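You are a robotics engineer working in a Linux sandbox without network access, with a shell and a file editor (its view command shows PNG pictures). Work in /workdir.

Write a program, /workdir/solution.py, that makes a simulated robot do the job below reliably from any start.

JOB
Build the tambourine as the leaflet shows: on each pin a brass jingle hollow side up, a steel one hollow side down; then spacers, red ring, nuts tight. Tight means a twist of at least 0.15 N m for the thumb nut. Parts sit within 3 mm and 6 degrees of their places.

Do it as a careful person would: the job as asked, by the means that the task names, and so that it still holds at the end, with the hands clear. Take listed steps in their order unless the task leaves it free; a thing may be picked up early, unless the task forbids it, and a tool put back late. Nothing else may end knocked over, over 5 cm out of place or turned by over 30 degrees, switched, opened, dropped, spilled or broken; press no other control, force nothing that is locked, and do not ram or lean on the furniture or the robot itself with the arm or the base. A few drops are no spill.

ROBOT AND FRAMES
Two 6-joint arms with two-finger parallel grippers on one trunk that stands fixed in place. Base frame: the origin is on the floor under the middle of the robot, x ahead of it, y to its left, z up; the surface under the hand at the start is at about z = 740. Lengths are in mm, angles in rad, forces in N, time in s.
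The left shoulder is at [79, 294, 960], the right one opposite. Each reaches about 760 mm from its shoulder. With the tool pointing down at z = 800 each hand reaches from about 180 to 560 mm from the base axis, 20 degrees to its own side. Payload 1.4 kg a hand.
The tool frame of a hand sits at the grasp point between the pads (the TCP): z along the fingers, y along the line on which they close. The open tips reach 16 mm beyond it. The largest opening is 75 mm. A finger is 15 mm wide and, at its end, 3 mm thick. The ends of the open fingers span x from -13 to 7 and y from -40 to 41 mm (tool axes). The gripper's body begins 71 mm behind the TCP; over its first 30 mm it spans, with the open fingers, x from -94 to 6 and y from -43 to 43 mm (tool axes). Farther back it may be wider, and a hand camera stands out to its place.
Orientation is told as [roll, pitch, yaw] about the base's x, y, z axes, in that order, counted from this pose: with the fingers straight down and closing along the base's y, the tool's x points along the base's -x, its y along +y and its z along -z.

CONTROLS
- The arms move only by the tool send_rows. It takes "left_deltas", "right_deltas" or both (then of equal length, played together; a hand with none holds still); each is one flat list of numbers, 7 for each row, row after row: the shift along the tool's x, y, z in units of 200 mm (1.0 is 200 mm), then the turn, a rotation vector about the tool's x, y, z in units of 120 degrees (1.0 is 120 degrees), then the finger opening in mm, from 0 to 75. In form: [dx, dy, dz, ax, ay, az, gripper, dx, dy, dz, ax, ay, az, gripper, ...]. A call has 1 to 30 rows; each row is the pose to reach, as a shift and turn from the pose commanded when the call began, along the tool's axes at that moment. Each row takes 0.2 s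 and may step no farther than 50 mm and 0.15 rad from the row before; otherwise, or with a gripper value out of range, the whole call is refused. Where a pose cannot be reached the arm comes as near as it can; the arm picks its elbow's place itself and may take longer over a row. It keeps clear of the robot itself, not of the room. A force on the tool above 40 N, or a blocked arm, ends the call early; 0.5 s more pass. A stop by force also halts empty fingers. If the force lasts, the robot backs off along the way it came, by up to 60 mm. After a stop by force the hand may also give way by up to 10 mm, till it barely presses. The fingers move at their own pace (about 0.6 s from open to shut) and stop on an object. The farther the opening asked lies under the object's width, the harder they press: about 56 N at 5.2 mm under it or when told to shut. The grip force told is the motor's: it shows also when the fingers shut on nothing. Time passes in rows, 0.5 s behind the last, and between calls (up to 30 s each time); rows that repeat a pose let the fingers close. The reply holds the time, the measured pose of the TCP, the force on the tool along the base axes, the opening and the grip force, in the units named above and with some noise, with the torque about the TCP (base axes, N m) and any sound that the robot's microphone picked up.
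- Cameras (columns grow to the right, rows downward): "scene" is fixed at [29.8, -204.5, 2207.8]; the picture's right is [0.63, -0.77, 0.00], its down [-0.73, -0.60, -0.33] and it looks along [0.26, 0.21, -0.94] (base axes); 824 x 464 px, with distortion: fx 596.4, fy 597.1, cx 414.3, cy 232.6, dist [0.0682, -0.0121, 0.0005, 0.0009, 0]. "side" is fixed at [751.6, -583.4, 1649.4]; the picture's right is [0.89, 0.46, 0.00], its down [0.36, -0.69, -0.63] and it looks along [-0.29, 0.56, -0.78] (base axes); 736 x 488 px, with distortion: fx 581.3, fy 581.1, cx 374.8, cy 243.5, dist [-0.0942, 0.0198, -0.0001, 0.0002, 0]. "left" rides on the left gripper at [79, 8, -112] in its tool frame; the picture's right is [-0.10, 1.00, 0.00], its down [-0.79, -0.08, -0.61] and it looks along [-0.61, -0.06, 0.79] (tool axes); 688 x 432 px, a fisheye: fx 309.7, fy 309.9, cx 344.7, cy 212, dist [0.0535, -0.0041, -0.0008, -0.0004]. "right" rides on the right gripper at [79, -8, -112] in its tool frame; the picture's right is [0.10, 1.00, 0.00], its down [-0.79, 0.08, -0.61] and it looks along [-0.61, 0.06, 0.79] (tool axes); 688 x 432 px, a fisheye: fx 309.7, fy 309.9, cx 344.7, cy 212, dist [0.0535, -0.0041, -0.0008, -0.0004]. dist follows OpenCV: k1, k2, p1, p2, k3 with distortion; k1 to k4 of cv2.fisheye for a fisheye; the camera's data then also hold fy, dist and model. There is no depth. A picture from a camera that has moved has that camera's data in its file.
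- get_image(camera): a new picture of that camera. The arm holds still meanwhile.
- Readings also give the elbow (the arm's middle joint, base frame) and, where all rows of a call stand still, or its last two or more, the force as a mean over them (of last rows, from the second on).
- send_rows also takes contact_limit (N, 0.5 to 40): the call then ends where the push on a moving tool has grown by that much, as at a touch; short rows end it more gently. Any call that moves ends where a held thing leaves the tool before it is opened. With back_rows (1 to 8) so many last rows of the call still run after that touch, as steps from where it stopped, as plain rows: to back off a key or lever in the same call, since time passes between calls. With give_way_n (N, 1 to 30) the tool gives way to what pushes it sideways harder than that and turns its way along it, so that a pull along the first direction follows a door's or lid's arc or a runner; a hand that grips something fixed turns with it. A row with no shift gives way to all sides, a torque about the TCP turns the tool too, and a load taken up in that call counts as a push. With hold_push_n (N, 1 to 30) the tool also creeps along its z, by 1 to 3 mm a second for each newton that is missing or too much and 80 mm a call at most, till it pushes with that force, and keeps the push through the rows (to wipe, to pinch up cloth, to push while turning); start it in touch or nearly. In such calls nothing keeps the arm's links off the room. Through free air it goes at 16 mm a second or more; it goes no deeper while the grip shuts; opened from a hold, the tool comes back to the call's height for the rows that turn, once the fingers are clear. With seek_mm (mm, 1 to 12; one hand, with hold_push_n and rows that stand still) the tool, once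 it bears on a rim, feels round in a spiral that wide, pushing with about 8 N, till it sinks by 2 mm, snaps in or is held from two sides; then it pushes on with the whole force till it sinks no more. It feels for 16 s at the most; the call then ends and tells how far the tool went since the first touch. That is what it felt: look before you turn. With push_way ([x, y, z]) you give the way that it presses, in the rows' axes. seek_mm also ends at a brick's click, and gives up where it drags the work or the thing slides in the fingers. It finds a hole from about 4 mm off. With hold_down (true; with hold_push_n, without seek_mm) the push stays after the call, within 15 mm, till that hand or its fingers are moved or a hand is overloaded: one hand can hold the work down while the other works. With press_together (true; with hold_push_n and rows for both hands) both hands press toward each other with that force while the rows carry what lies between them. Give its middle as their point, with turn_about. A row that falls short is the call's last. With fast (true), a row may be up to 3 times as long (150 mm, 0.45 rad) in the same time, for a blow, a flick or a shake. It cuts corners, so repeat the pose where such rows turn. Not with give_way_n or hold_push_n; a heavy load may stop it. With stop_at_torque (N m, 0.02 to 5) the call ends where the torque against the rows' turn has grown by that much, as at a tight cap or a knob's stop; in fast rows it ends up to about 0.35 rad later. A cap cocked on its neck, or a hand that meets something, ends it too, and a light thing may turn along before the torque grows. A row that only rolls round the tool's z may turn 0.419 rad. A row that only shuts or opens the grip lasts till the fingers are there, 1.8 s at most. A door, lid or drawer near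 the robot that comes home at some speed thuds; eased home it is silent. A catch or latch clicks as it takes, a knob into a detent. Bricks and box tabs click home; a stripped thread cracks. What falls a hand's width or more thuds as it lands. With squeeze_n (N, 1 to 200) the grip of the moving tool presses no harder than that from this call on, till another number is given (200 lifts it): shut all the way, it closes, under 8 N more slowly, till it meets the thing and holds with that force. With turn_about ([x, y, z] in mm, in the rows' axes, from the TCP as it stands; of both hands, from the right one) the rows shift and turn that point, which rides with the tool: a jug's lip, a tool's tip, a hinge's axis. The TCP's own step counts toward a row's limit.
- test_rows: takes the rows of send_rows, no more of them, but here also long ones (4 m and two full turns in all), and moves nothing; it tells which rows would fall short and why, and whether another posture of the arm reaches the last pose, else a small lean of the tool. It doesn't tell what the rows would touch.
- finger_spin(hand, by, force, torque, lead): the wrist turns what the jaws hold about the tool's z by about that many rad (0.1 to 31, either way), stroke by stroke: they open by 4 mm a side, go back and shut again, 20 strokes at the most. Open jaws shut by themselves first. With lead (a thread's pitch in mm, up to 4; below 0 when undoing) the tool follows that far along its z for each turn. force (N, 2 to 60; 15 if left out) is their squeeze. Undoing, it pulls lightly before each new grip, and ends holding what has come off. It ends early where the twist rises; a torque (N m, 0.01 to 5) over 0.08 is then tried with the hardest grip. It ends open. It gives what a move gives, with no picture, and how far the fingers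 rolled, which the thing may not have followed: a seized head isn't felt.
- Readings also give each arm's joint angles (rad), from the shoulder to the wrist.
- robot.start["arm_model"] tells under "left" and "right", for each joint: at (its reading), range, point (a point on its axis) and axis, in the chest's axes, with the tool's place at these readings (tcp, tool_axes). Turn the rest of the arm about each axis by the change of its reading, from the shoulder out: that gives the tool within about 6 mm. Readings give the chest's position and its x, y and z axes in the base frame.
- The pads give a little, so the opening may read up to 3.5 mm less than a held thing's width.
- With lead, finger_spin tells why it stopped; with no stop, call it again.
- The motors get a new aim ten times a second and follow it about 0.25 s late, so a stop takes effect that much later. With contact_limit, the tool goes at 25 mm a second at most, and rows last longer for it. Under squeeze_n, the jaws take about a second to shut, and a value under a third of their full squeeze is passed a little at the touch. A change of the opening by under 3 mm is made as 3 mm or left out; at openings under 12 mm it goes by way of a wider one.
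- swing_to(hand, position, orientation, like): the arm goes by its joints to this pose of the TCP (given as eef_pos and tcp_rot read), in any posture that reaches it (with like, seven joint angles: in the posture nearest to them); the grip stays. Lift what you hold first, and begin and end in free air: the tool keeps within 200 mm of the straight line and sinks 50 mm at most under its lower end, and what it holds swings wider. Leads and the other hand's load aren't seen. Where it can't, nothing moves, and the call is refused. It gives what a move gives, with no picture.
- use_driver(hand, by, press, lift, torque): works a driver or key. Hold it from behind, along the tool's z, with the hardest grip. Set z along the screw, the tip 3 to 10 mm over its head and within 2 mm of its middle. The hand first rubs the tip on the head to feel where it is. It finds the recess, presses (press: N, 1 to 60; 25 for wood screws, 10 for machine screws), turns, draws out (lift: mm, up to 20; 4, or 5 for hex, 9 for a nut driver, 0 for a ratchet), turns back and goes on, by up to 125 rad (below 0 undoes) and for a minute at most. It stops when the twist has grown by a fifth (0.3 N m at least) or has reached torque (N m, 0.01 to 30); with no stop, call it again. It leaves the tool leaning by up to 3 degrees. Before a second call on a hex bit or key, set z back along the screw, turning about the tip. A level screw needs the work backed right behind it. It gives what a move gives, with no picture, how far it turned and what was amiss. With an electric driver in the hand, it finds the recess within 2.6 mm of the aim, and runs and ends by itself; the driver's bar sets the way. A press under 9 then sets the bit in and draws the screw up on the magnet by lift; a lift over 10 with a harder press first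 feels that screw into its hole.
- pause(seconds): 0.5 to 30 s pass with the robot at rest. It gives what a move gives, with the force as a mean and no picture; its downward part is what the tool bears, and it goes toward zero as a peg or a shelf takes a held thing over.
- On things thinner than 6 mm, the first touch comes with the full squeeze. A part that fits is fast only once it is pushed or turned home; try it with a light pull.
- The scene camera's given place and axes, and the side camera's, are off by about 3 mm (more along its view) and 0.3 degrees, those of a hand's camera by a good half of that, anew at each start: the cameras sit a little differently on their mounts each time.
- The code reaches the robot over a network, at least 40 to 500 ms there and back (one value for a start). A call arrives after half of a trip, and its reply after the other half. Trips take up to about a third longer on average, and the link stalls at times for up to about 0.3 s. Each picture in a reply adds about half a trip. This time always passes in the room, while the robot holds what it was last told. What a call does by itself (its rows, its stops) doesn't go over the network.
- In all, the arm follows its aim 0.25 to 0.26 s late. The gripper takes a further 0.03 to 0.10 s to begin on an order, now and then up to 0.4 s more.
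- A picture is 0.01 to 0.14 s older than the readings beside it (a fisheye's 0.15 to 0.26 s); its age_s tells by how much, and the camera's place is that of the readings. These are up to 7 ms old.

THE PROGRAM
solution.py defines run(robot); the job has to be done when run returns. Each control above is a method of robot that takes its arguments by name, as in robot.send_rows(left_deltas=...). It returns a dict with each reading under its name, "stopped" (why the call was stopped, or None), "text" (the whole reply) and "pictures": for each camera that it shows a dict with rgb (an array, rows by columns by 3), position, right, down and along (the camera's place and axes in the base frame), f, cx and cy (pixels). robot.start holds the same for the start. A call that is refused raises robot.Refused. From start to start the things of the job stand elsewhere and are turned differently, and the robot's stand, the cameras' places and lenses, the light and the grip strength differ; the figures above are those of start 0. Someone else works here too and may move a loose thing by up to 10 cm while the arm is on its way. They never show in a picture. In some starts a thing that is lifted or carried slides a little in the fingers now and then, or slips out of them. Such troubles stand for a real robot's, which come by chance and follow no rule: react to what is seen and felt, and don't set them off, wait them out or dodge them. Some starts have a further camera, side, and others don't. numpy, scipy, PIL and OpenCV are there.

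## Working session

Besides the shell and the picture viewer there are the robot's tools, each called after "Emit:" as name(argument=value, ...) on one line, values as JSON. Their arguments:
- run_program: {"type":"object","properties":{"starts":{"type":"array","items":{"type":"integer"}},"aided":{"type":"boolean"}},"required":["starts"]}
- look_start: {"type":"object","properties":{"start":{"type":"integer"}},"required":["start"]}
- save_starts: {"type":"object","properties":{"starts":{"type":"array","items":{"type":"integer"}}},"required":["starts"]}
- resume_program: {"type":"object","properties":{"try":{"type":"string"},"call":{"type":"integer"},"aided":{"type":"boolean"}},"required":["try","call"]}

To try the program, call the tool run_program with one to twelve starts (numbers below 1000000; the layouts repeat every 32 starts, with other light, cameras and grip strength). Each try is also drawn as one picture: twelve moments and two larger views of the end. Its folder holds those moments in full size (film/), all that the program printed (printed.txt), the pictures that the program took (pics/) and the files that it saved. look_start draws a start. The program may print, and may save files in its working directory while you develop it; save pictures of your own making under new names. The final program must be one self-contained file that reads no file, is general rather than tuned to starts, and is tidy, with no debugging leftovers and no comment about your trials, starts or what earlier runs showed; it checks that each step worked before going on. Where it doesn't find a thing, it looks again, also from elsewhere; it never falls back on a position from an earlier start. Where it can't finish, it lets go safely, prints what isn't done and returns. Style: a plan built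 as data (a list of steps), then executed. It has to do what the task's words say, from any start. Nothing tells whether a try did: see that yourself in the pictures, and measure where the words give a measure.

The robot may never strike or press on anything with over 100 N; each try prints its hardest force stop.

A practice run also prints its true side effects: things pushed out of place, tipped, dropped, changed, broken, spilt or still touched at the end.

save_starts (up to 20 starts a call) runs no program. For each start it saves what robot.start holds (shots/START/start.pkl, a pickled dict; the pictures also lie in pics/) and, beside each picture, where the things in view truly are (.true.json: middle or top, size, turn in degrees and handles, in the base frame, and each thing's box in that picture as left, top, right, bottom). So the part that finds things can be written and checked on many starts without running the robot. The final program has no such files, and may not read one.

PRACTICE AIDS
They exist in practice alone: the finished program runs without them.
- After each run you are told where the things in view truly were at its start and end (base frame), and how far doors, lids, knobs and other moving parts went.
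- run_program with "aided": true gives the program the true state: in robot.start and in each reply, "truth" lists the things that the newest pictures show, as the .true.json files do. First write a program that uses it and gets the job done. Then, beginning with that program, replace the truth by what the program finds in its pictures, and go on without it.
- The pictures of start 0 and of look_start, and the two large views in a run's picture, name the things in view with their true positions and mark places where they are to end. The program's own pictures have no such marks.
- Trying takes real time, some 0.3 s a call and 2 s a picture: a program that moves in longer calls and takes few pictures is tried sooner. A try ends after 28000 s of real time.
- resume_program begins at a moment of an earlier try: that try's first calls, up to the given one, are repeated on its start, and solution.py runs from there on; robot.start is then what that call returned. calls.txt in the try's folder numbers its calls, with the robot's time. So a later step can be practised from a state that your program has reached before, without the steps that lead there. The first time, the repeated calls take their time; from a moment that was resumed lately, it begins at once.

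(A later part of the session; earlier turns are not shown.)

```bash
cd /workdir && sed -n 1,340p src/60_job.py
```

```text
# ------------------------------------------------------------------------------- handling small parts

TIPS = np.array([[7.0, 0.0, 16.0], [-5.0, 0.0, 16.0]])  # the corners of the fingertips
PAD = np.array([-1.0, 0.0, 10.0])  # about where the fingers hold things
LEANS = np.arange(0, 0.99, 0.06)
LEAST_LEAN, MOST_LEAN = -0.6, 0.84  # between these the hand stays well clear of the mat that its fingertips touch
THREADING_LEAN = {"brass jingle": 0.61, "steel jingle": 0.61, "spacer": 0.31, "nut": 0.01}  # the most that will do
TURNS, CROSSWISE = np.arange(-1.8, 1.81, 0.2), np.array([-1.6, -1.4, -1.2, 1.2, 1.4, 1.6])
FAR, FARTHEST = 660.0, 745.0  # between these distances from the shoulder a part takes the arm's whole length
FLAT = 0.69  # a part counts as lying flat while its axis rises so steeply
WIDE = 9, 7, 5, 3, 2, 2
PECKS = ((0, 0), (0, 0), (-2.2, 0), (2.2, 0), (-1.1, 1.9), (1.1, -1.9), (1.1, 1.9), (-1.1, -1.9), (0, 0), (-4.2, 0),
         (4.2, 0))
# How a small part lies: its pose, how far below its origin the fingertips are to reach, whether they meet the
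# ground there, and whether it is still where it was kept.
Lying = namedtuple("Lying", "kind pose depth grounded kept")


def standing(kind, place):
    """A part as it is kept: a jingle on its board, anything else on the mat."""
    depth = PARTS[kind].stored
    return Lying(kind, Pose(at_height(place, TABLE + BOARD * ("jingle" in kind) + depth)), depth, True, True)


def moved(lying, origin):
    return lying._replace(pose=Pose(origin, lying.pose.R))


def stray_block(lying):
    return lying.kind in BODIES and not lying.kept


def low_tip(R):
    """The lower corner of the fingertips."""
    return TIPS[(TIPS @ R[2]).argmin()]


def grip_point(up, depth):
    """The middle of the line on which the fingers meet a wall, their tips so deep below it; up: in the tool's axes."""
    x = np.linspace(-9, 7, 33)
    z = ((TIPS @ up).min() + depth - up[0] * x) / up[2]
    on = z < TIPS[0, 2]
    return np.array([x[on].mean(), 0, z[on].mean()])


def upright(pose):
    return pose.R[2, 2] > FLAT


def footing(pose):
    """The axes in which a grip on a part is planned: its own, turned up, or upright ones if it lies on its side."""
    axis = pose.R[:, 2]
    return tilted(np.sign(axis[2]) * axis) if abs(axis[2]) > FLAT else np.eye(3)


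def hand_at(lying, R):
    """The tool's place for taking a part."""
    return lying.pose.t - R @ grip_point(footing(lying.pose)[:, 2] @ R, lying.depth)


def at_stretch(arm, lying):
    """How to take a part at the very end of the arm's reach, and the attitude for it.

    The hand leans till its camera meets the mat. For the last millimetres it also rolls the camera aside.
    """
    distance, heading = gap(lying.pose.t, arm.shoulder), bearing(lying.pose.t - arm.shoulder)
    if distance > (708 if lying.kind == "nut" else 716):
        return lying._replace(depth=1), attitude(heading, 1.03) @ turn(0.65 * np.sign(arm.mount[0][1]) * UP)
    lean = np.clip(0.86 + (distance - 693) / 195, 0.8, 0.99)
    return lying._replace(depth=max(lying.depth - max(0, 145 * (lean - 0.945)), 1)), attitude(heading, lean)


def way_down(kind, axis):
    """For a part held with this axis (in the tool's axes): the lean that puts it down most nearly upright, the
    quarter turns that it then lacks, and the angle through which it has to settle by itself.
    """
    if abs(axis[1]) > 0.7:
        return 0.0, 0, 0.0
    for quarters in (0, 1, -1, 2):
        lean = wrap(np.arctan2(-axis[0], -axis[2]) - quarters * np.pi / 2, np.pi if kind == "spacer" else 2 * np.pi)
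        if LEAST_LEAN - 0.3 < lean < MOST_LEAN + 0.3:
            break
    allowed = np.clip(lean, LEAST_LEAN, MOST_LEAN)
    return allowed, quarters, abs(lean - allowed)


def jaws_for(kind):
    return 2 * PARTS[kind].radius + 20


def lean_of(R):
    return np.arccos(np.clip(abs(R[2, 2]), 0, 1))


def carried(frame, pose):
    """The base frame's pose of what has this pose in the frame (position, axes)."""
    return Pose(frame[0] + frame[1] @ pose.t, frame[1] @ pose.R, pose.share, pose.count)


def within(frame, pose):
    """A pose told in the frame (position, axes)."""
    return carried((-frame[1].T @ frame[0], frame[1].T), pose)


def in_sight(view, point):
    """Whether the picture shows a point and what is close round it."""
    return sample(view.free, view.pixels(point + 8 * np.vstack([np.eye(3), -np.eye(3)]))[None]).mean() > 0.8


def see_lying(view, lying, slack, trust):
    """The pose of a part that lies about so, give or take the slack; trust: in the height that its size suggests."""
    kind, (origin, axes) = lying.kind, (lying.pose.t, lying.pose.R)
    if stray_block(lying) and not lying.grounded:  # against the tambourine its outline tells nothing more
        return Pose(origin, axes, 0.6)
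    distance, best = norm(origin - view.p), Pose(origin, axes)
    sight, spread = (origin - view.p) / distance, [0.01 if lying.grounded else 0.04] * 2 + [0.05] + [slack] * 3
    for deeper in (0, 1.5, -1.5):
        trial = see_part(view, kind, Pose(origin + deeper * slack * sight, axes), spread, WIDE)
        if trial.share > best.share + 0.05 and abs((trial.t - origin) @ sight) < 5 + slack:
            best = trial
        if best.share > 0.85:
            break
    if best.share < 0.75 and kind == "nut" and lean_of(axes) < 0.1 and sight[2] < -0.45:
        face = fit(view, lambda eye: wall_outline(eye, NUT.radius, None, NUT.half, 1.1), nut_edge, Pose(origin),
                   [0.01, 0.01, 0.01, slack, slack, 0.5], (14, *WIDE))  # its wall may merge with its shadow
        best = max(best, face, key=lambda pose: pose.share)
    if best.share < 0.6 and kind in BODIES:
        share, place = silhouette_match(view, kind, lying.pose)
        if abs(axes[2, 2]) < FLAT:
            best = Pose(place, axes, min(share, 0.6))
        else:
            start = Pose(view.p + (place - view.p) * distance / norm(place - view.p), axes)
            best = max(best, see_part(view, kind, start, spread, WIDE), key=lambda pose: pose.share)
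    if best.share < 0.6 and not lying.kept and abs(axes[2, 2]) > FLAT:
        eye = eye_marks(view, lying.pose, *EYES[kind], reach=7.0)
        if eye:
            best = adjust(view, *join(*eye), lying.pose, lying.pose, np.array([1e-4] * 3 + [7, 7, 0.01]), 3.0)[0]
            best.share = 0.6
    say("   lying", round(best.share, 2), best.count, best.t - origin)  # DEV
    best.t = on_sight_line(view, best.t, origin[2] + trust * (best.t[2] - origin[2]))
    return best


def see_in_hand(view, kind, held, midline_known):
    """The pose in the tool's frame of a part that was held so; it may have slid or turned between the fingers.

    One picture tells little of the part's distance, so it is free to shift one way only: across the line
    of sight, or down where it has slid.
    """
    down, view, steel = -view.tool[1][2], view.told_in(view.tool), kind == "steel jingle"
    trust = 0.9 if steel else 0.4  # in the hole rather than the outline: steel mirrors what is near
    aside = 0.002 if steel and midline_known else 0.4

    def seen_from(start, way, spread, tilting):
        frame = np.zeros(3), turn([0, -np.arctan2(way[2], way[0]), 0])
        seen, start = view.told_in(frame), within(frame, start)
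        pose = see_part(seen, kind, start, [tilting, tilting, 0.02, spread, aside, 0.05], (4, 3, 2, 2))
        eye = eye_marks(seen, pose, *EYES[kind])
        if eye:
            spread = np.array([1e-4, 1e-4, 1e-4, 3, 7 * aside, 0.01])
            centred = adjust(seen, *join(*eye), pose, pose, spread, 3.0)[0]
            if norm(centred.t - pose.t) < 2 * trust:
                pose.t, pose.share = pose.t + trust * (centred.t - pose.t), pose.share + 0.4
        return carried(frame, pose)

    across = np.cross([0, 1, 0], held.t - view.p)
    best = first = seen_from(held, across, 0.7, 0.002 if steel else 0.02)
    if first.share < 0.7:
        for slide, tilt in itertools.product((0, 2.5, -2.5, 5, -5, 8), (0, -0.15, 0.15, -0.35, 0.35)):
            trial = seen_from(Pose(held.t + slide * down, turn([0, tilt, 0]) @ held.R), down, 1.5, 0.04)
            trial.share -= 0.3 * abs(tilt)
            best = trial if trial.share > max(best.share, first.share + 0.25) else best
    return best


class Handwork(Bench):
    """Taking, putting down and threading jingles, spacers and nuts."""

    def __init__(self, robot):
        super().__init__(robot)
        # How much farther from the camera than was reckoned the parts in each hand have been.
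        self.depth_errors = {(arm.side, kind): [0.0] for arm in self.arms for kind in PARTS}
        self.depth_error = 0.0
        self.second_try = False  # whether a step that goes wrong may go on with what the hand holds

    def grasp_attitude(self, arm, lying, lean, opening, turns=TURNS):
        """The cost of the best attitude with this lean for taking or putting down a part, and that attitude.

        A stray spacer or nut may lie hard by the tambourine; where nothing else fits, it is pinched by its ends.
        """
        origin, stray = lying.pose.t, stray_block(lying)
        around = self.obstacles(origin, None if stray else origin, origin[2] - lying.depth)
        gripper = gripper_points(2 * PARTS[lying.kind].radius, opening)
        facing, options = bearing(origin - arm.shoulder), [(np.inf, 9, None)]
        for turned in turns:
            R = footing(lying.pose) @ attitude(facing + turned, lean)
            p, axis = hand_at(lying, R), lying.pose.R[:, 2] @ R
            askew = abs(axis[1]) > 0.15
            q = arm.at_ease(p, R, 0.12) if not askew or (stray and abs(axis[1]) > 0.7) else None
            if q is None or q[2] < 1.0 - abs(lean):  # a stretched elbow lands badly; leaning spares it
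                continue
            crowding = arm.crowding(q, opening, [] if stray else around)
            fouling = max(arm.fouling(q, gripper, around), 0) if stray else 0
            if crowding < (12 if lying.kept else 25) and fouling < 9:
                _, quarters, settling = way_down(lying.kind, axis)
                awkward = 110 - 30 * abs(axis[1]) if askew else 30 * abs(axis[1]) + 50 * (abs(quarters) + settling)
                options.append((crowding + 5 * fouling ** 2 + abs(turned) + arm.shuns(p, R) + awkward, turned, R))
        return min(options)[::2]

    def post_attitude(self, arm, kind, index, lean, worst=8.0):
        """The best attitude with this lean for putting a part on a post, or None."""
        part = PARTS[kind]
        origin = self.ring.post(index, part.tip - part.mouth)
        rim = self.ring.t + BOLT_CIRCLE * ray(np.arange(36) * np.pi / 18) + BLACK_HEIGHT * UP
        worth = np.exp(-norm(rim - origin, axis=1) / 120)
        around = self.obstacles(origin, origin, origin[2] - part.stored - part.sink - 3)
        facing, options = bearing(origin - arm.shoulder), []
        for turned in np.arange(-1.8, 1.81, 0.15):
            R = attitude(facing + turned, lean)
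            p = origin - R @ grip_point(R[2], part.stored)
            q = arm.at_ease(p - 7 * UP, R, 1.6 / worst)
            if q is not None:
                roll = norm(np.linalg.pinv(arm.rates(q, PAD)[:, FINE])[2, :2])
                cost = (arm.crowding(q, 2 * part.radius + 10, around) + 60 * roll
                        - 0.5 * worth @ arm.would_see(rim, p + 20 * UP, R) - 3 * turned * (kind == "nut"))
                options += [(cost + 0.5 * arm.shuns(p, R), turned, R)] if roll < 0.05 and cost < worst else []
        return min(options)[2] if options else None

    def easiest_grasp(self, arm, lying, index=None):
        """The cost of the easiest attitude for taking a part, and that attitude; with an index, for that post."""
        best = np.inf, None
        if index is None:
            leans = LEANS if upright(lying.pose) else [*LEANS[::2], LEAST_LEAN + 0.1, LEAST_LEAN]
        else:
            leans = LEANS[LEANS < THREADING_LEAN[lying.kind]] if upright(lying.pose) else []
        for lean in leans:
            if 25 * abs(lean) < best[0]:
                cost, R = self.grasp_attitude(arm, lying, lean, jaws_for(lying.kind))
                if cost + 25 * abs(lean) < best[0] and (
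                        index is None or self.post_attitude(arm, lying.kind, index, lean) is not None):
                    best = cost + 25 * abs(lean), R
        return best

    def close_in(self, arm, lying, index):
        """Look at a kept part from just above it. Gives how it lies, and the attitude for taking it."""
        kind = lying.kind
        for _ in range(4):
            place, R = lying.pose.t, self.easiest_grasp(arm, lying, index)[1]
            if R is None and index is None and FAR < gap(place, arm.shoulder) < FARTHEST:
                lying, R = at_stretch(arm, lying)
            if R is None:
                self.mirages[kind].append(place)
                raise Trouble(f"the {kind} at {np.round(place)} is out of reach")
            if not lying.kept:
                return lying, R
            arm.follow(arm.route(arm.upward(arm.reach(arm.within_reach(hand_at(lying, R), R), R), 35)[-1]), grip=75)
            view = arm.look()
            starts = [place] + [spotted for spotted, _ in spot(view, kind, place, 24.0, 0.15)[:1]]
            seen = max((see_lying(view, standing(kind, start), 7.0, 0.5) for start in starts),
                       key=lambda pose: pose.share)
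            t = truth_of(view, kind, place)  # DEV
            say("  fetch", arm.side, kind, np.round(place[:2]), "lean", round(lean_of(R), 2), round(seen.share, 2), seen.count, seen.t - place, t and seen.t - t["centre"])  # DEV
            self.forget(kind, place)
            if seen.share > 0.45:
                self.loose[kind].append(at_height(seen.t, TABLE))
                return moved(lying, seen.t), R
            self.note(view, place, 130.0, [kind])
            near = [known for known in self.loose[kind] if gap(known, place) < (24 if "jingle" in kind else 130)]
            if not near:
                break
            lying = standing(kind, min(near, key=lambda known: gap(known, place)))
        self.mirages[kind].append(place)
        raise Trouble(f"the {kind} is not where it was seen")

    def blanked(self, view):
        """The picture without the tambourine, which would be taken for a part of the spacer or nut beside it."""
        view.cover_ring(self.ring, RED_TOP if self.capped else BLACK_HEIGHT)
        for index, kinds in enumerate(self.fitted):
            for part in (PARTS[kind] for kind in kinds):
                view.cover_disc(Pose(self.ring.post(index, part.seat)), part.radius, -part.half, part.half + 2)
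        return view

    def look_for(self, arm, lying):
        view = arm.look()
        return self.blanked(view) if stray_block(lying) else view

    def straddle(self, arm, lying, R):
        """Bring the open fingers down on both sides of a part, a little short of their depth. Gives how it lies."""
        misses = []
        for slack in (2.0, 2.3, 2.6, 2.9, 3.2, 3.5):
            goal = arm.within_reach(hand_at(lying, R) - 0.7 * sum(misses) / (len(misses) + 1), R)
            above = arm.pose(arm.arc(arm.reach(goal, R), 4))
            arm.approach(*above, grip=jaws_for(lying.kind))
            misses.append(arm.pose()[0] - above[0])
            seen = see_lying(self.look_for(arm, lying), lying, 4.0, 0.3 if lying.grounded else 0.6)
            if seen.share < 0.35:
                self.mirages[lying.kind].append(lying.pose.t)
                raise Trouble(f"the {lying.kind} does not show between the fingers")
            lying = lying._replace(pose=Pose(seen.t, lying.pose.R if lying.grounded else tilted(seen.R[:, 2])))
            goal = arm.within_reach(hand_at(lying, R), R)
            landing = arm.pose(arm.arc(arm.q, goal[2] - arm.pose()[0][2]))[0]
            say("  around", landing - goal)  # DEV
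            if gap(landing, goal) < 1.2 * slack:
                return lying
        raise Trouble(f"the fingers do not come to rest round the {lying.kind}")

    def touch_down(self, arm, lying):
        """Lower the fingertips to the ground, which tells how high the part lies. Gives its pose in the hand."""
        tip, ground = low_tip(arm.pose()[1]), lying.pose.t[2] - lying.depth
        arm.set_grip(2 * PARTS[lying.kind].radius + 6, 2)
        give = max(1.0, gap(lying.pose.t, arm.shoulder) / 480) ** 2  # the farther out, the softer the arm
        for beyond in (8, 14) if lying.grounded else (1,):
            arm.dip(tip, ground - give * beyond, relax=True, step=2.5 * give)
            if arm.point(tip)[2] > ground - give * (beyond - 3.5):
                break
        higher = arm.point(tip)[2] - ground
        say("  touch %.1f" % higher, arm.force)  # DEV
        if higher > 6:
            raise Trouble(f"the fingers are held up beside the {lying.kind}")
        view = self.look_for(arm, lying)
        if not lying.grounded:
            return within(view.tool, see_lying(view, lying, 3.0, 0.6))
        felt = moved(lying, lying.pose.t + higher * UP)
        seen = see_lying(view, felt, 3.0, 1.0)
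        arm.rises += [seen.t[2] - felt.pose.t[2]] * bool(seen.share > 0.75 and lean_of(view.tool[1]) < 0.7)
        seen.t = on_sight_line(view, seen.t, felt.pose.t[2] + 0.8 * sum(arm.rises) / (len(arm.rises) + 0.5))
        return within(view.tool, seen)

    def fetch(self, arm, lying, index=None):
        """Pick up a part; with an index, in such a way that it can go on that post."""
        kind = lying.kind
        self.make_room_for(arm)
        lying, R = self.close_in(arm, lying, index)
        lying = self.straddle(arm, lying, R)
        held = self.touch_down(arm, lying)
        arm.set_grip(0, squeeze_n=40)
        say("  closed", arm.opening, held.t)  # DEV
        askew = abs(held.R[1, 2]) > 0.3  # such a pinch may take the part by any of its widths
```

```bash
cd /workdir && sed -n 340,669p src/60_job.py
```

```text
        askew = abs(held.R[1, 2]) > 0.3  # such a pinch may take the part by any of its widths
        if arm.opening < 6 or (abs(arm.opening - 2 * PARTS[kind].radius + 1) > 3 and not askew):
            arm.set_grip(jaws_for(kind))
            raise Trouble(f"the fingers missed the {kind}")
        arm.held = kind, Pose([held.t[0], np.median(arm.midlines or [0]), held.t[2]], held.R)
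        self.depth_error, self.second_try = np.mean(self.depth_errors[arm.side, kind]), index is not None
        known = lying.kept or (kind in BODIES and any(gap(place, lying.pose.t) < 22 for place in self.loose[kind]))
        if known:
            self.forget(kind, lying.pose.t)
            self.bosses += [at_height(lying.pose.t, TABLE)] * ("jingle" in kind)
        self.astray[kind] = max(self.astray[kind] + known, 1)
        arm.rise(16, 6)

    def let_go(self, arm, by=12.0):
        """Open the fingers a little and draw the hand away upward."""
        arm.shift(np.zeros(6), hold=0)
        arm.set_grip(arm.opening + by, 4)
        arm.held = None
        arm.rise(30, 10)

    def free_places(self, arm, keep_off, lean):
        """Bare places where the hand may put down its part so that it is easy to take again, the best first."""
        taker, (points, room) = arm if "jingle" in arm.held[0] else self.left, self.room()

        def beyond(centre, reach):
            return norm(points[..., :2] - centre[:2], axis=2) - reach

        faults = [55 - room, 300 - points[..., 0], np.abs(points[..., 1]) - 520, beyond(taker.shoulder, 440) / 4,
                  beyond(arm.shoulder, 440 + 240 * max(lean, 0))] + [-beyond(centre, 165) for centre in keep_off]
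        cost = beyond(arm.pose()[0], 0) + 20 * np.clip(faults, 0, None).sum(0)
        for _ in range(25):
            place = at_height(points[np.unravel_index(cost.argmin(), cost.shape)], TABLE)
            cost[norm(points[..., :2] - place[:2], axis=2) < 45] = np.inf
            yield place

    def put_down(self, arm, keep_off=()):
        """Put the small part that the hand holds on the mat, as nearly upright as can be. Gives how it lies."""
        kind, held = arm.held
        part, (lean, quarters, _) = PARTS[kind], way_down(kind, held.R[:, 2])
        up = attitude(0, lean)[2]
        rise = up @ held.R[:, 2]
        depth = max(part.radius * np.sqrt(1 - min(rise ** 2, 1)) + max(part.fallen * rise, -part.half * rise),
                    ((held.t - TIPS) @ up).max())
        for place in self.free_places(arm, keep_off, lean):
            R = self.grasp_attitude(arm, Lying(kind, Pose(place + depth * UP), depth, True, True), lean,
                                    2 * part.radius + 12, CROSSWISE if quarters else TURNS)[1]
            if R is not None:
                break
        else:
            raise Trouble(f"there is no place to put the {kind} down")
        say("  put", kind, place, "lean %.2f" % lean, quarters, "depth %.1f" % depth, "heading %.2f" % (bearing(-R[:, 0]) - bearing(place - arm.shoulder)))  # DEV
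        self.make_room_for(arm)
        arm.approach(place + (depth + 5) * UP - R @ held.t, R)
        arm.dip(held.t, TABLE + depth - 4, step=2.5)
        if "jingle" in kind and abs(quarters) == 1:
            self.topple(arm, quarters * ray(bearing(R[:, 0])))
        self.lost_at = place = at_height(arm.point(held.t), TABLE)
        self.let_go(arm)
        if "jingle" in kind or abs(rise) < 0.97 or quarters:
            return None
        self.astray[kind] -= 1
        self.loose[kind].append(place)
        return standing(kind, place)

    @staticmethod
    def topple(arm, way):
        """Lay a jingle that stands on its edge over this way; it pivots between the fingers."""
        (p, R), radius, path = arm.pose(), PARTS[arm.held[0]].radius, [arm.q]
        arm.set_grip(0, 2, squeeze_n=15)
        for angle in np.linspace(0.1, 1.15, 12):
            path += arm.line(p + radius * (np.sin(angle) * way + (np.cos(angle) - 1) * UP), R, 9, path[-1])
        arm.follow(path, settle=0, press=4)

    def nearest_arm(self, place):
        return min(self.arms, key=lambda arm: gap(arm.shoulder, place))

    def peeks(self, arm, place, low=False):
        """Pictures of a place from close by and from different sides, from above or from low down."""
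        self.make_room_for(arm)
        facing, views = bearing(place - arm.shoulder), []
        leans, height = (LEANS[12:15], 38) if low else (LEANS, 62 + 12 * self.capped)
        for turned in (1.4, 0, -1.4) if low else (0.8, 0, -0.8):
            for aside, lean, share in itertools.product((0, 50), leans, (1, 0.6, 0.3)):
                R = attitude(facing + share * turned, lean)
                p = at_height(place, TABLE + height) - R @ PAD + [aside * (place[0] < 260), 0, 0]
                q = arm.at_ease(p, R, 0.1, 8)
                if q is not None and arm.crowding(q, 75, self.obstacles(place)) < 5:
                    arm.approach(p, R, grip=75)
                    views.append(arm.look())
                    record(peek=low, place=place, call=CALLS[0], p=views[-1].p, R=views[-1].R, tool=views[-1].tool, opening=75, truth=views[-1].truth)  # DEV
                    break
        return views

    def accounted(self, kind):
        """The places of the parts of a kind that are where they were kept or where they belong."""
        return self.loose[kind] + [self.ring.post(index, 0) for index in range(9) if kind in self.fitted[index]]

    def block_on_ring(self, kind, place, views):
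        """How a stray spacer or nut lies that these pictures show on top of the tambourine near a place, or None."""
        radius, (top, colour) = PARTS[kind].radius, (RED_TOP, "dark") if self.capped else (BLACK_HEIGHT, "white")
        taken = [(self.ring.post(index, 0), PARTS[kinds[-1]].radius) for index, kinds in enumerate(self.fitted)
                 if kinds and PARTS[kinds[-1]].seat > top]

        def share(point):
            if gap(point, place) > 60 or any(gap(point, post) < size + radius - 2 for post, size in taken):
                return 0.0
            shares = np.nan_to_num([coverage(view, colour, Pose(point), 3, radius) for view in views])
            return (np.median(shares) + shares.mean()) / 2

        points = (BOLT_CIRCLE + np.arange(-9, 10, 2))[:, None, None] * ray(np.arange(270) * np.pi / 135)
        origin = max(self.ring.place(points.reshape(-1, 3) + (top + radius) * UP), key=share)
        say("  on ring", round(share(origin), 2), np.round(origin))  # DEV
        if share(origin) < 0.65:
            return None
        if kind == "nut":
            pose = Pose(origin, tilted(ray(bearing(origin - self.ring.t) + np.pi / 2)), 1.0)
        else:  # the black ring's sheen is white too, but lacks the outline
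            pose = in_all(views, kind, Pose(origin), [0.01, 0.01, 0.01, 3, 3, 0.5], WIDE)
        say("  on ring", round(pose.share, 2), pose.t)  # DEV
        return Lying(kind, pose, radius - 4, False, False) if pose.share > 0.55 else None

    def inspect_block(self, kind, place, views):
        """How a spacer or a nut lies that these pictures show on the mat near a place, or None."""
        views = [self.blanked(view) for view in views]
        places = [spotted for view in views for spotted, _ in spot(view, kind, place, 50.0, 0.1)[:1]]
        if not places:
            return None
        pose = fallen_block(views, kind, np.median(places, axis=0))
        if kind == "nut" and abs(pose.R[2, 2]) > 0.5:
            place = at_height(pose.t, TABLE)  # which way up it is shows only from low down
            lower = [self.blanked(view) for view in self.peeks(self.nearest_arm(place), place, low=True)]
            pose = fallen_block([view for view in lower if in_sight(view, pose.t)] or views, kind, place)
        if pose.share < 0.2 or abs(gap(pose.t, self.ring.t) - BOLT_CIRCLE) < 14:
            return None
        lying = Lying(kind, pose, pose.t[2] - TABLE, True, False)
        seen = max((see_lying(view, lying, 5.0, 0.3) for view in views), key=lambda seen: seen.share)
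        say("  inspected", round(seen.share, 2), pose.t, pose.R[:, 2] * 100)  # DEV
        return moved(lying, seen.t) if seen.share > (0.7 if upright(pose) else 0.5) else None

    def inspect(self, kind, place):
        """How a part lies that may have fallen near a place, or None if there is none."""
        views, part = self.peeks(self.nearest_arm(place), place), PARTS[kind]
        if views and kind in BODIES:
            return self.block_on_ring(kind, place, views) or self.inspect_block(kind, place, views)
        pose = fallen_jingle(views, kind, place, self.accounted(kind)) if views else None
        say("  inspected", pose and (round(pose.share, 2), pose.t, pose.R[:, 2] * 100), views and truth_of(views[0], kind, place))  # DEV
        if pose is None:
            return None
        depth = part.fallen if upright(pose) else JINGLE_HEIGHT - part.fallen
        if lean_of(pose.R) < 0.1 and pose.t[2] < TABLE + depth + 6.5:
            flat = Pose(at_height(pose.t, TABLE + depth), tilted(np.sign(pose.R[2, 2]) * UP))
            return Lying(kind, flat, depth, True, False)
        pose.t[2] = max(pose.t[2] - 3 * (kind == "steel jingle"), TABLE + depth + part.radius * lean_of(pose.R) / 2)
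        return Lying(kind, pose, min(pose.t[2] - TABLE, 9), False, False)

    def fallen_part(self, kind, index):
        """Search for a part that has fallen on its way to a post. Gives how it lies, or None."""
        self.overview()
        if kind in BODIES:
            self.views = [self.blanked(view) for view in (*self.views, self.look_down(self.left, self.ring.t))]
        alike = {"spacer": ["spacer", "steel jingle"]}.get(kind, [kind])
        known = [(place, PARTS[other].radius + 6) for other in alike for place in self.accounted(other)]
        places = spot_fallen(self.views, kind, known + [(place, 25) for place in self.mirages[kind]])
        say("  fallen", [(np.round(place[:2]).tolist(), round(float(score), 2)) for place, score in places[:4]])  # DEV
        places.sort(key=lambda one: gap(one[0], self.lost_at) / 600 - one[1])
        post = self.ring.post(index, 0)
        for place in [place for place, _ in places[:3]] + [self.lost_at] + [post] * (gap(post, self.lost_at) > 30):
            lying = self.inspect(kind, place)
            if lying:
                return lying
            self.mirages[kind].append(place)
        return None

    def ring_past(self, arm, view):
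        """The tambourine's pose from a picture in which the held part hides some of it, or None."""
        part, held = PARTS[arm.held[0]], carried(view.tool, arm.held[1])
        view.cover_disc(held, part.radius + 1, -part.half - 1, part.half + 2)
        return self.see_ring(view)

    def measure(self, arm, index):
        """From one picture: the held part's mouth (tool frame), the post's tip, and the line of sight."""
        view = arm.look()
        kind, held = arm.held[0], see_in_hand(view, *arm.held, arm.midlines)
        say("    held", round(held.share, 2), held.count, held.t, turn_of(view.tool[1] @ held.R)[:2] * 57.3)  # DEV
        if held.share < 0.35:
            raise Trouble(f"the {kind} does not show between the fingers")
        arm.held = kind, held
        arm.midlines += [held.t[1]] * bool(kind != "steel jingle" and held.share > 0.8)
        seen, ring = carried(view.tool, held), self.ring_past(arm, view) or self.lose_ring()
        mouth = seen.place(PARTS[kind].mouth * UP)
        sight = (mouth - view.p) / norm(mouth - view.p)
        a, b = truth_of(view, kind, mouth), truth_of(view, "pin ring", mouth)  # DEV
        record(arm=arm.side, kind=kind, index=index, call=CALLS[0], p=view.p, R=view.R, tool=view.tool, opening=arm.opening, seen=seen, ring=ring, fitted=[list(f) for f in self.fitted], a=a, b=b, capped=self.capped)  # DEV
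        if a and b and gap(a["centre"], mouth) < 20:  # DEV
            e = (seen.t - ring.post(index, 0)) - (np.array(a["centre"]) - at_height(b["centre"], 740) - (self.ring.post(index, 0) - self.ring.t))  # DEV
            h = ray(bearing(sight))  # DEV
            say("    TRUTH", kind, np.array([e @ h, e @ np.cross(UP, h), e[2]]), round(np.degrees(np.arccos(-sight[2]))))  # DEV
        p, R = view.tool
        return R.T @ (mouth + self.depth_error * sight - p), ring.post(index, PARTS[kind].tip), sight

    def hover(self, arm, index):
        """Hold the part level over a post, so that the wrist alone can line it up. Gives what measure does."""
        kind, held = arm.held
        part = PARTS[kind]
        attitudes = (self.post_attitude(arm, kind, index, max(lean_of(held.R) + more, 0), worst)
                     for worst in (8, 14) for more in (0, -0.04, 0.04, -0.08, 0.08))
        R = next((R for R in attitudes if R is not None), None)
        if R is None:
            raise Trouble(f"post {index} is out of reach")
        self.make_room_for(arm)
        mouth, tip = held.place(part.mouth * UP), self.ring.post(index, part.tip)
        for _ in range(4):
            touch = arm.reach(tip - R @ mouth, R)
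            arm.approach(*arm.pose(arm.arc(touch, 22, mouth)), drop=15)
            mouth, tip, sight = self.measure(arm, index)
            axis = R @ arm.held[1].R[:, 2]
            say("   hover", (arm.swing_onto(mouth, tip) - arm.q)[FINE] * 1000, arm.point(mouth) - tip)  # DEV
            if axis[2] < np.cos(0.09):
                R = turn(np.cross(axis, UP)) @ R
            elif (np.abs(arm.swing_onto(mouth, tip) - arm.q)[4:] < [0.04, 0.18]).all():
                break
        return mouth, tip, sight

    def thread(self, arm, index):
        """Bring the held part's hole over the tip of a post and down onto it, feeling about if it bears on it."""
        kind, part, sunk = arm.held[0], PARTS[arm.held[0]], False
        mouth, tip, sight = self.hover(arm, index)
        for forth, across in PECKS:
            ahead, aside = ray(bearing(sight)), ray(bearing(sight) + np.pi / 2)
            arm.line_up(mouth, tip + forth * ahead + across * aside)
            for push in (9, 13):
                arm.dip(mouth, tip[2] - push)
                e = arm.point(mouth) - tip  # DEV
                say("   dip", push, np.array([e @ ahead, e @ aside, e[2]]), arm.force)  # DEV
                if arm.adrift or not 1.5 < tip[2] - arm.point(mouth)[2] < part.sink + 0.8:
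                    break
            view = arm.look()
            expected = carried(view.tool, arm.held[1])
            seen = see_part(view, kind, expected, [0.02, 0.02, 0.01, 0.7, 0.7, 0.7], (3, 2, 2))
            offset = arm.point(mouth) - tip
            say("   contact", np.array([offset @ ahead, offset @ aside, offset[2]]), round(seen.share, 2), seen.count, seen.t - expected.t, "depth %.1f" % self.depth_error)  # DEV
            if kind == "nut" and offset[2] < -7.5:
                self.lose_ring()
            if offset[2] < -part.sink and norm(offset[:2]) < 7:
                if sunk or (seen.share > 0.25 and norm(seen.t - expected.t) < 1.8):
                    self.depth_errors[arm.side, kind].append(self.depth_error)
                    return
                sunk = True
            elif arm.adrift:
                arm.shunned += [arm.pose()] * 3
                mouth, tip, sight = self.hover(arm, index)
                continue
            elif -part.sink < offset[2] < 7:
                self.depth_error += 0.9 * offset[2]
            arm.dip(mouth, tip[2] + 14, relax=True)
            before = arm.held[1].t
            mouth, tip, sight = self.measure(arm, index)
            sunk &= norm(arm.held[1].t - before) < 1.5
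            if arm.pose()[1][2] @ arm.held[1].R[:, 2] < np.cos(0.14):
                mouth, tip, sight = self.hover(arm, index)
        raise Trouble(f"the {kind} does not go onto post {index}")

    def shows_on(self, view, kind, index):
        """Whether a picture from a hand shows the part on the post."""
        seat = Pose((self.see_ring(view) or self.ring).post(index, NUT_STARTED if kind == "nut" else PARTS[kind].seat))
        seen = see_part(view, kind, seat, [0.05, 0.05, 0.01, 3, 3, 1.5], WIDE)
        t = truth_of(view, kind, seat.t)  # DEV
        say("  seated", kind, index, round(seen.share, 2), seen.count, seen.t - seat.t, "brass %.2f" % coverage(view, "brass", seat, 8, 19), t and (t["centre"], t["tilt"], t["foot_top_z"]))  # DEV
        if kind == "steel jingle":
            return coverage(view, "brass", seat, 8, 19) < 0.06
        if kind == "spacer":
            return seen.share > 0.62 and gap(seen.t, seat.t) < 4
        return seen.share > 0.4 and norm(seen.t - seat.t) < 6

    def fell_into_place(self, kind, index):
        """Whether a part that has gone astray is on its post after all."""
        if not self.astray[kind] or any(arm.held for arm in self.arms):
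            return False
        post = self.ring.post(index, 0)
        views = self.peeks(self.nearest_arm(post), post)
        return 2 * sum(self.shows_on(view, kind, index) for view in views) > len(views)

    def next_part(self, arm, kind):
        """How the kept part of a kind lies that is nearest to an arm."""
        place = self.find(arm, kind)
        if not self.doubts(kind, place) or gap(place, self.nearest_arm(place).shoulder) > FAR:
            return standing(kind, place)
        self.forget(kind, place)
        lying = self.inspect(kind, place)
        if lying is None:
            self.mirages[kind].append(place)
            raise Trouble(f"no {kind} is to be found")
        return lying

    def take_for(self, kind, index):
        """Pick up a part for a post, a fallen one first. One that lies wrongly or awkwardly is laid better first."""
        arms = (self.right, self.left) if "jingle" in kind else (self.left,)
        lying = self.fallen_part(kind, index) if self.astray[kind] else None
        for _ in range(6):
            parts = [lying or self.next_part(arm, kind) for arm in arms]
            costs = [self.easiest_grasp(arm, one, index)[0] + 4 * (arm is self.left) for arm, one in zip(arms, parts)]
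            if min(costs) < np.inf:
                arm = arms[np.argmin(costs)]
                self.fetch(arm, parts[np.argmin(costs)], index)
                return arm
            arm = min(self.arms, key=lambda arm: (self.easiest_grasp(arm, parts[0])[0],
                                                  gap(arm.shoulder, parts[0].pose.t)))
            self.fetch(arm, parts[0])
            lying = self.put_down(arm, [self.ring.t]) or self.inspect(kind, self.lost_at)
            if lying is None:
                raise Trouble(f"the {kind} does not show where it was put down")
        raise Trouble(f"no {kind} can be taken so that it goes on post {index}")

    def note_fitted(self, kind, index):
        self.fitted[index].append(kind)
        self.astray[kind] -= 1

    def slip_on(self, kind, index):
        """Put a jingle or a spacer on a post."""
        if not self.fell_into_place(kind, index):
            arm = self.right if self.right.held else self.left if self.left.held else self.take_for(kind, index)
            self.thread(arm, index)
            if kind == "spacer":
                p, R = arm.pose()
                arm.move(p - 12 * UP, R, 4, settle=1)
            self.let_go(arm)
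            arm.rise(10, settle=3)
            if not self.shows_on(arm.look(), kind, index):
                raise Trouble(f"the {kind} is not on post {index}")
        self.note_fitted(kind, index)
```

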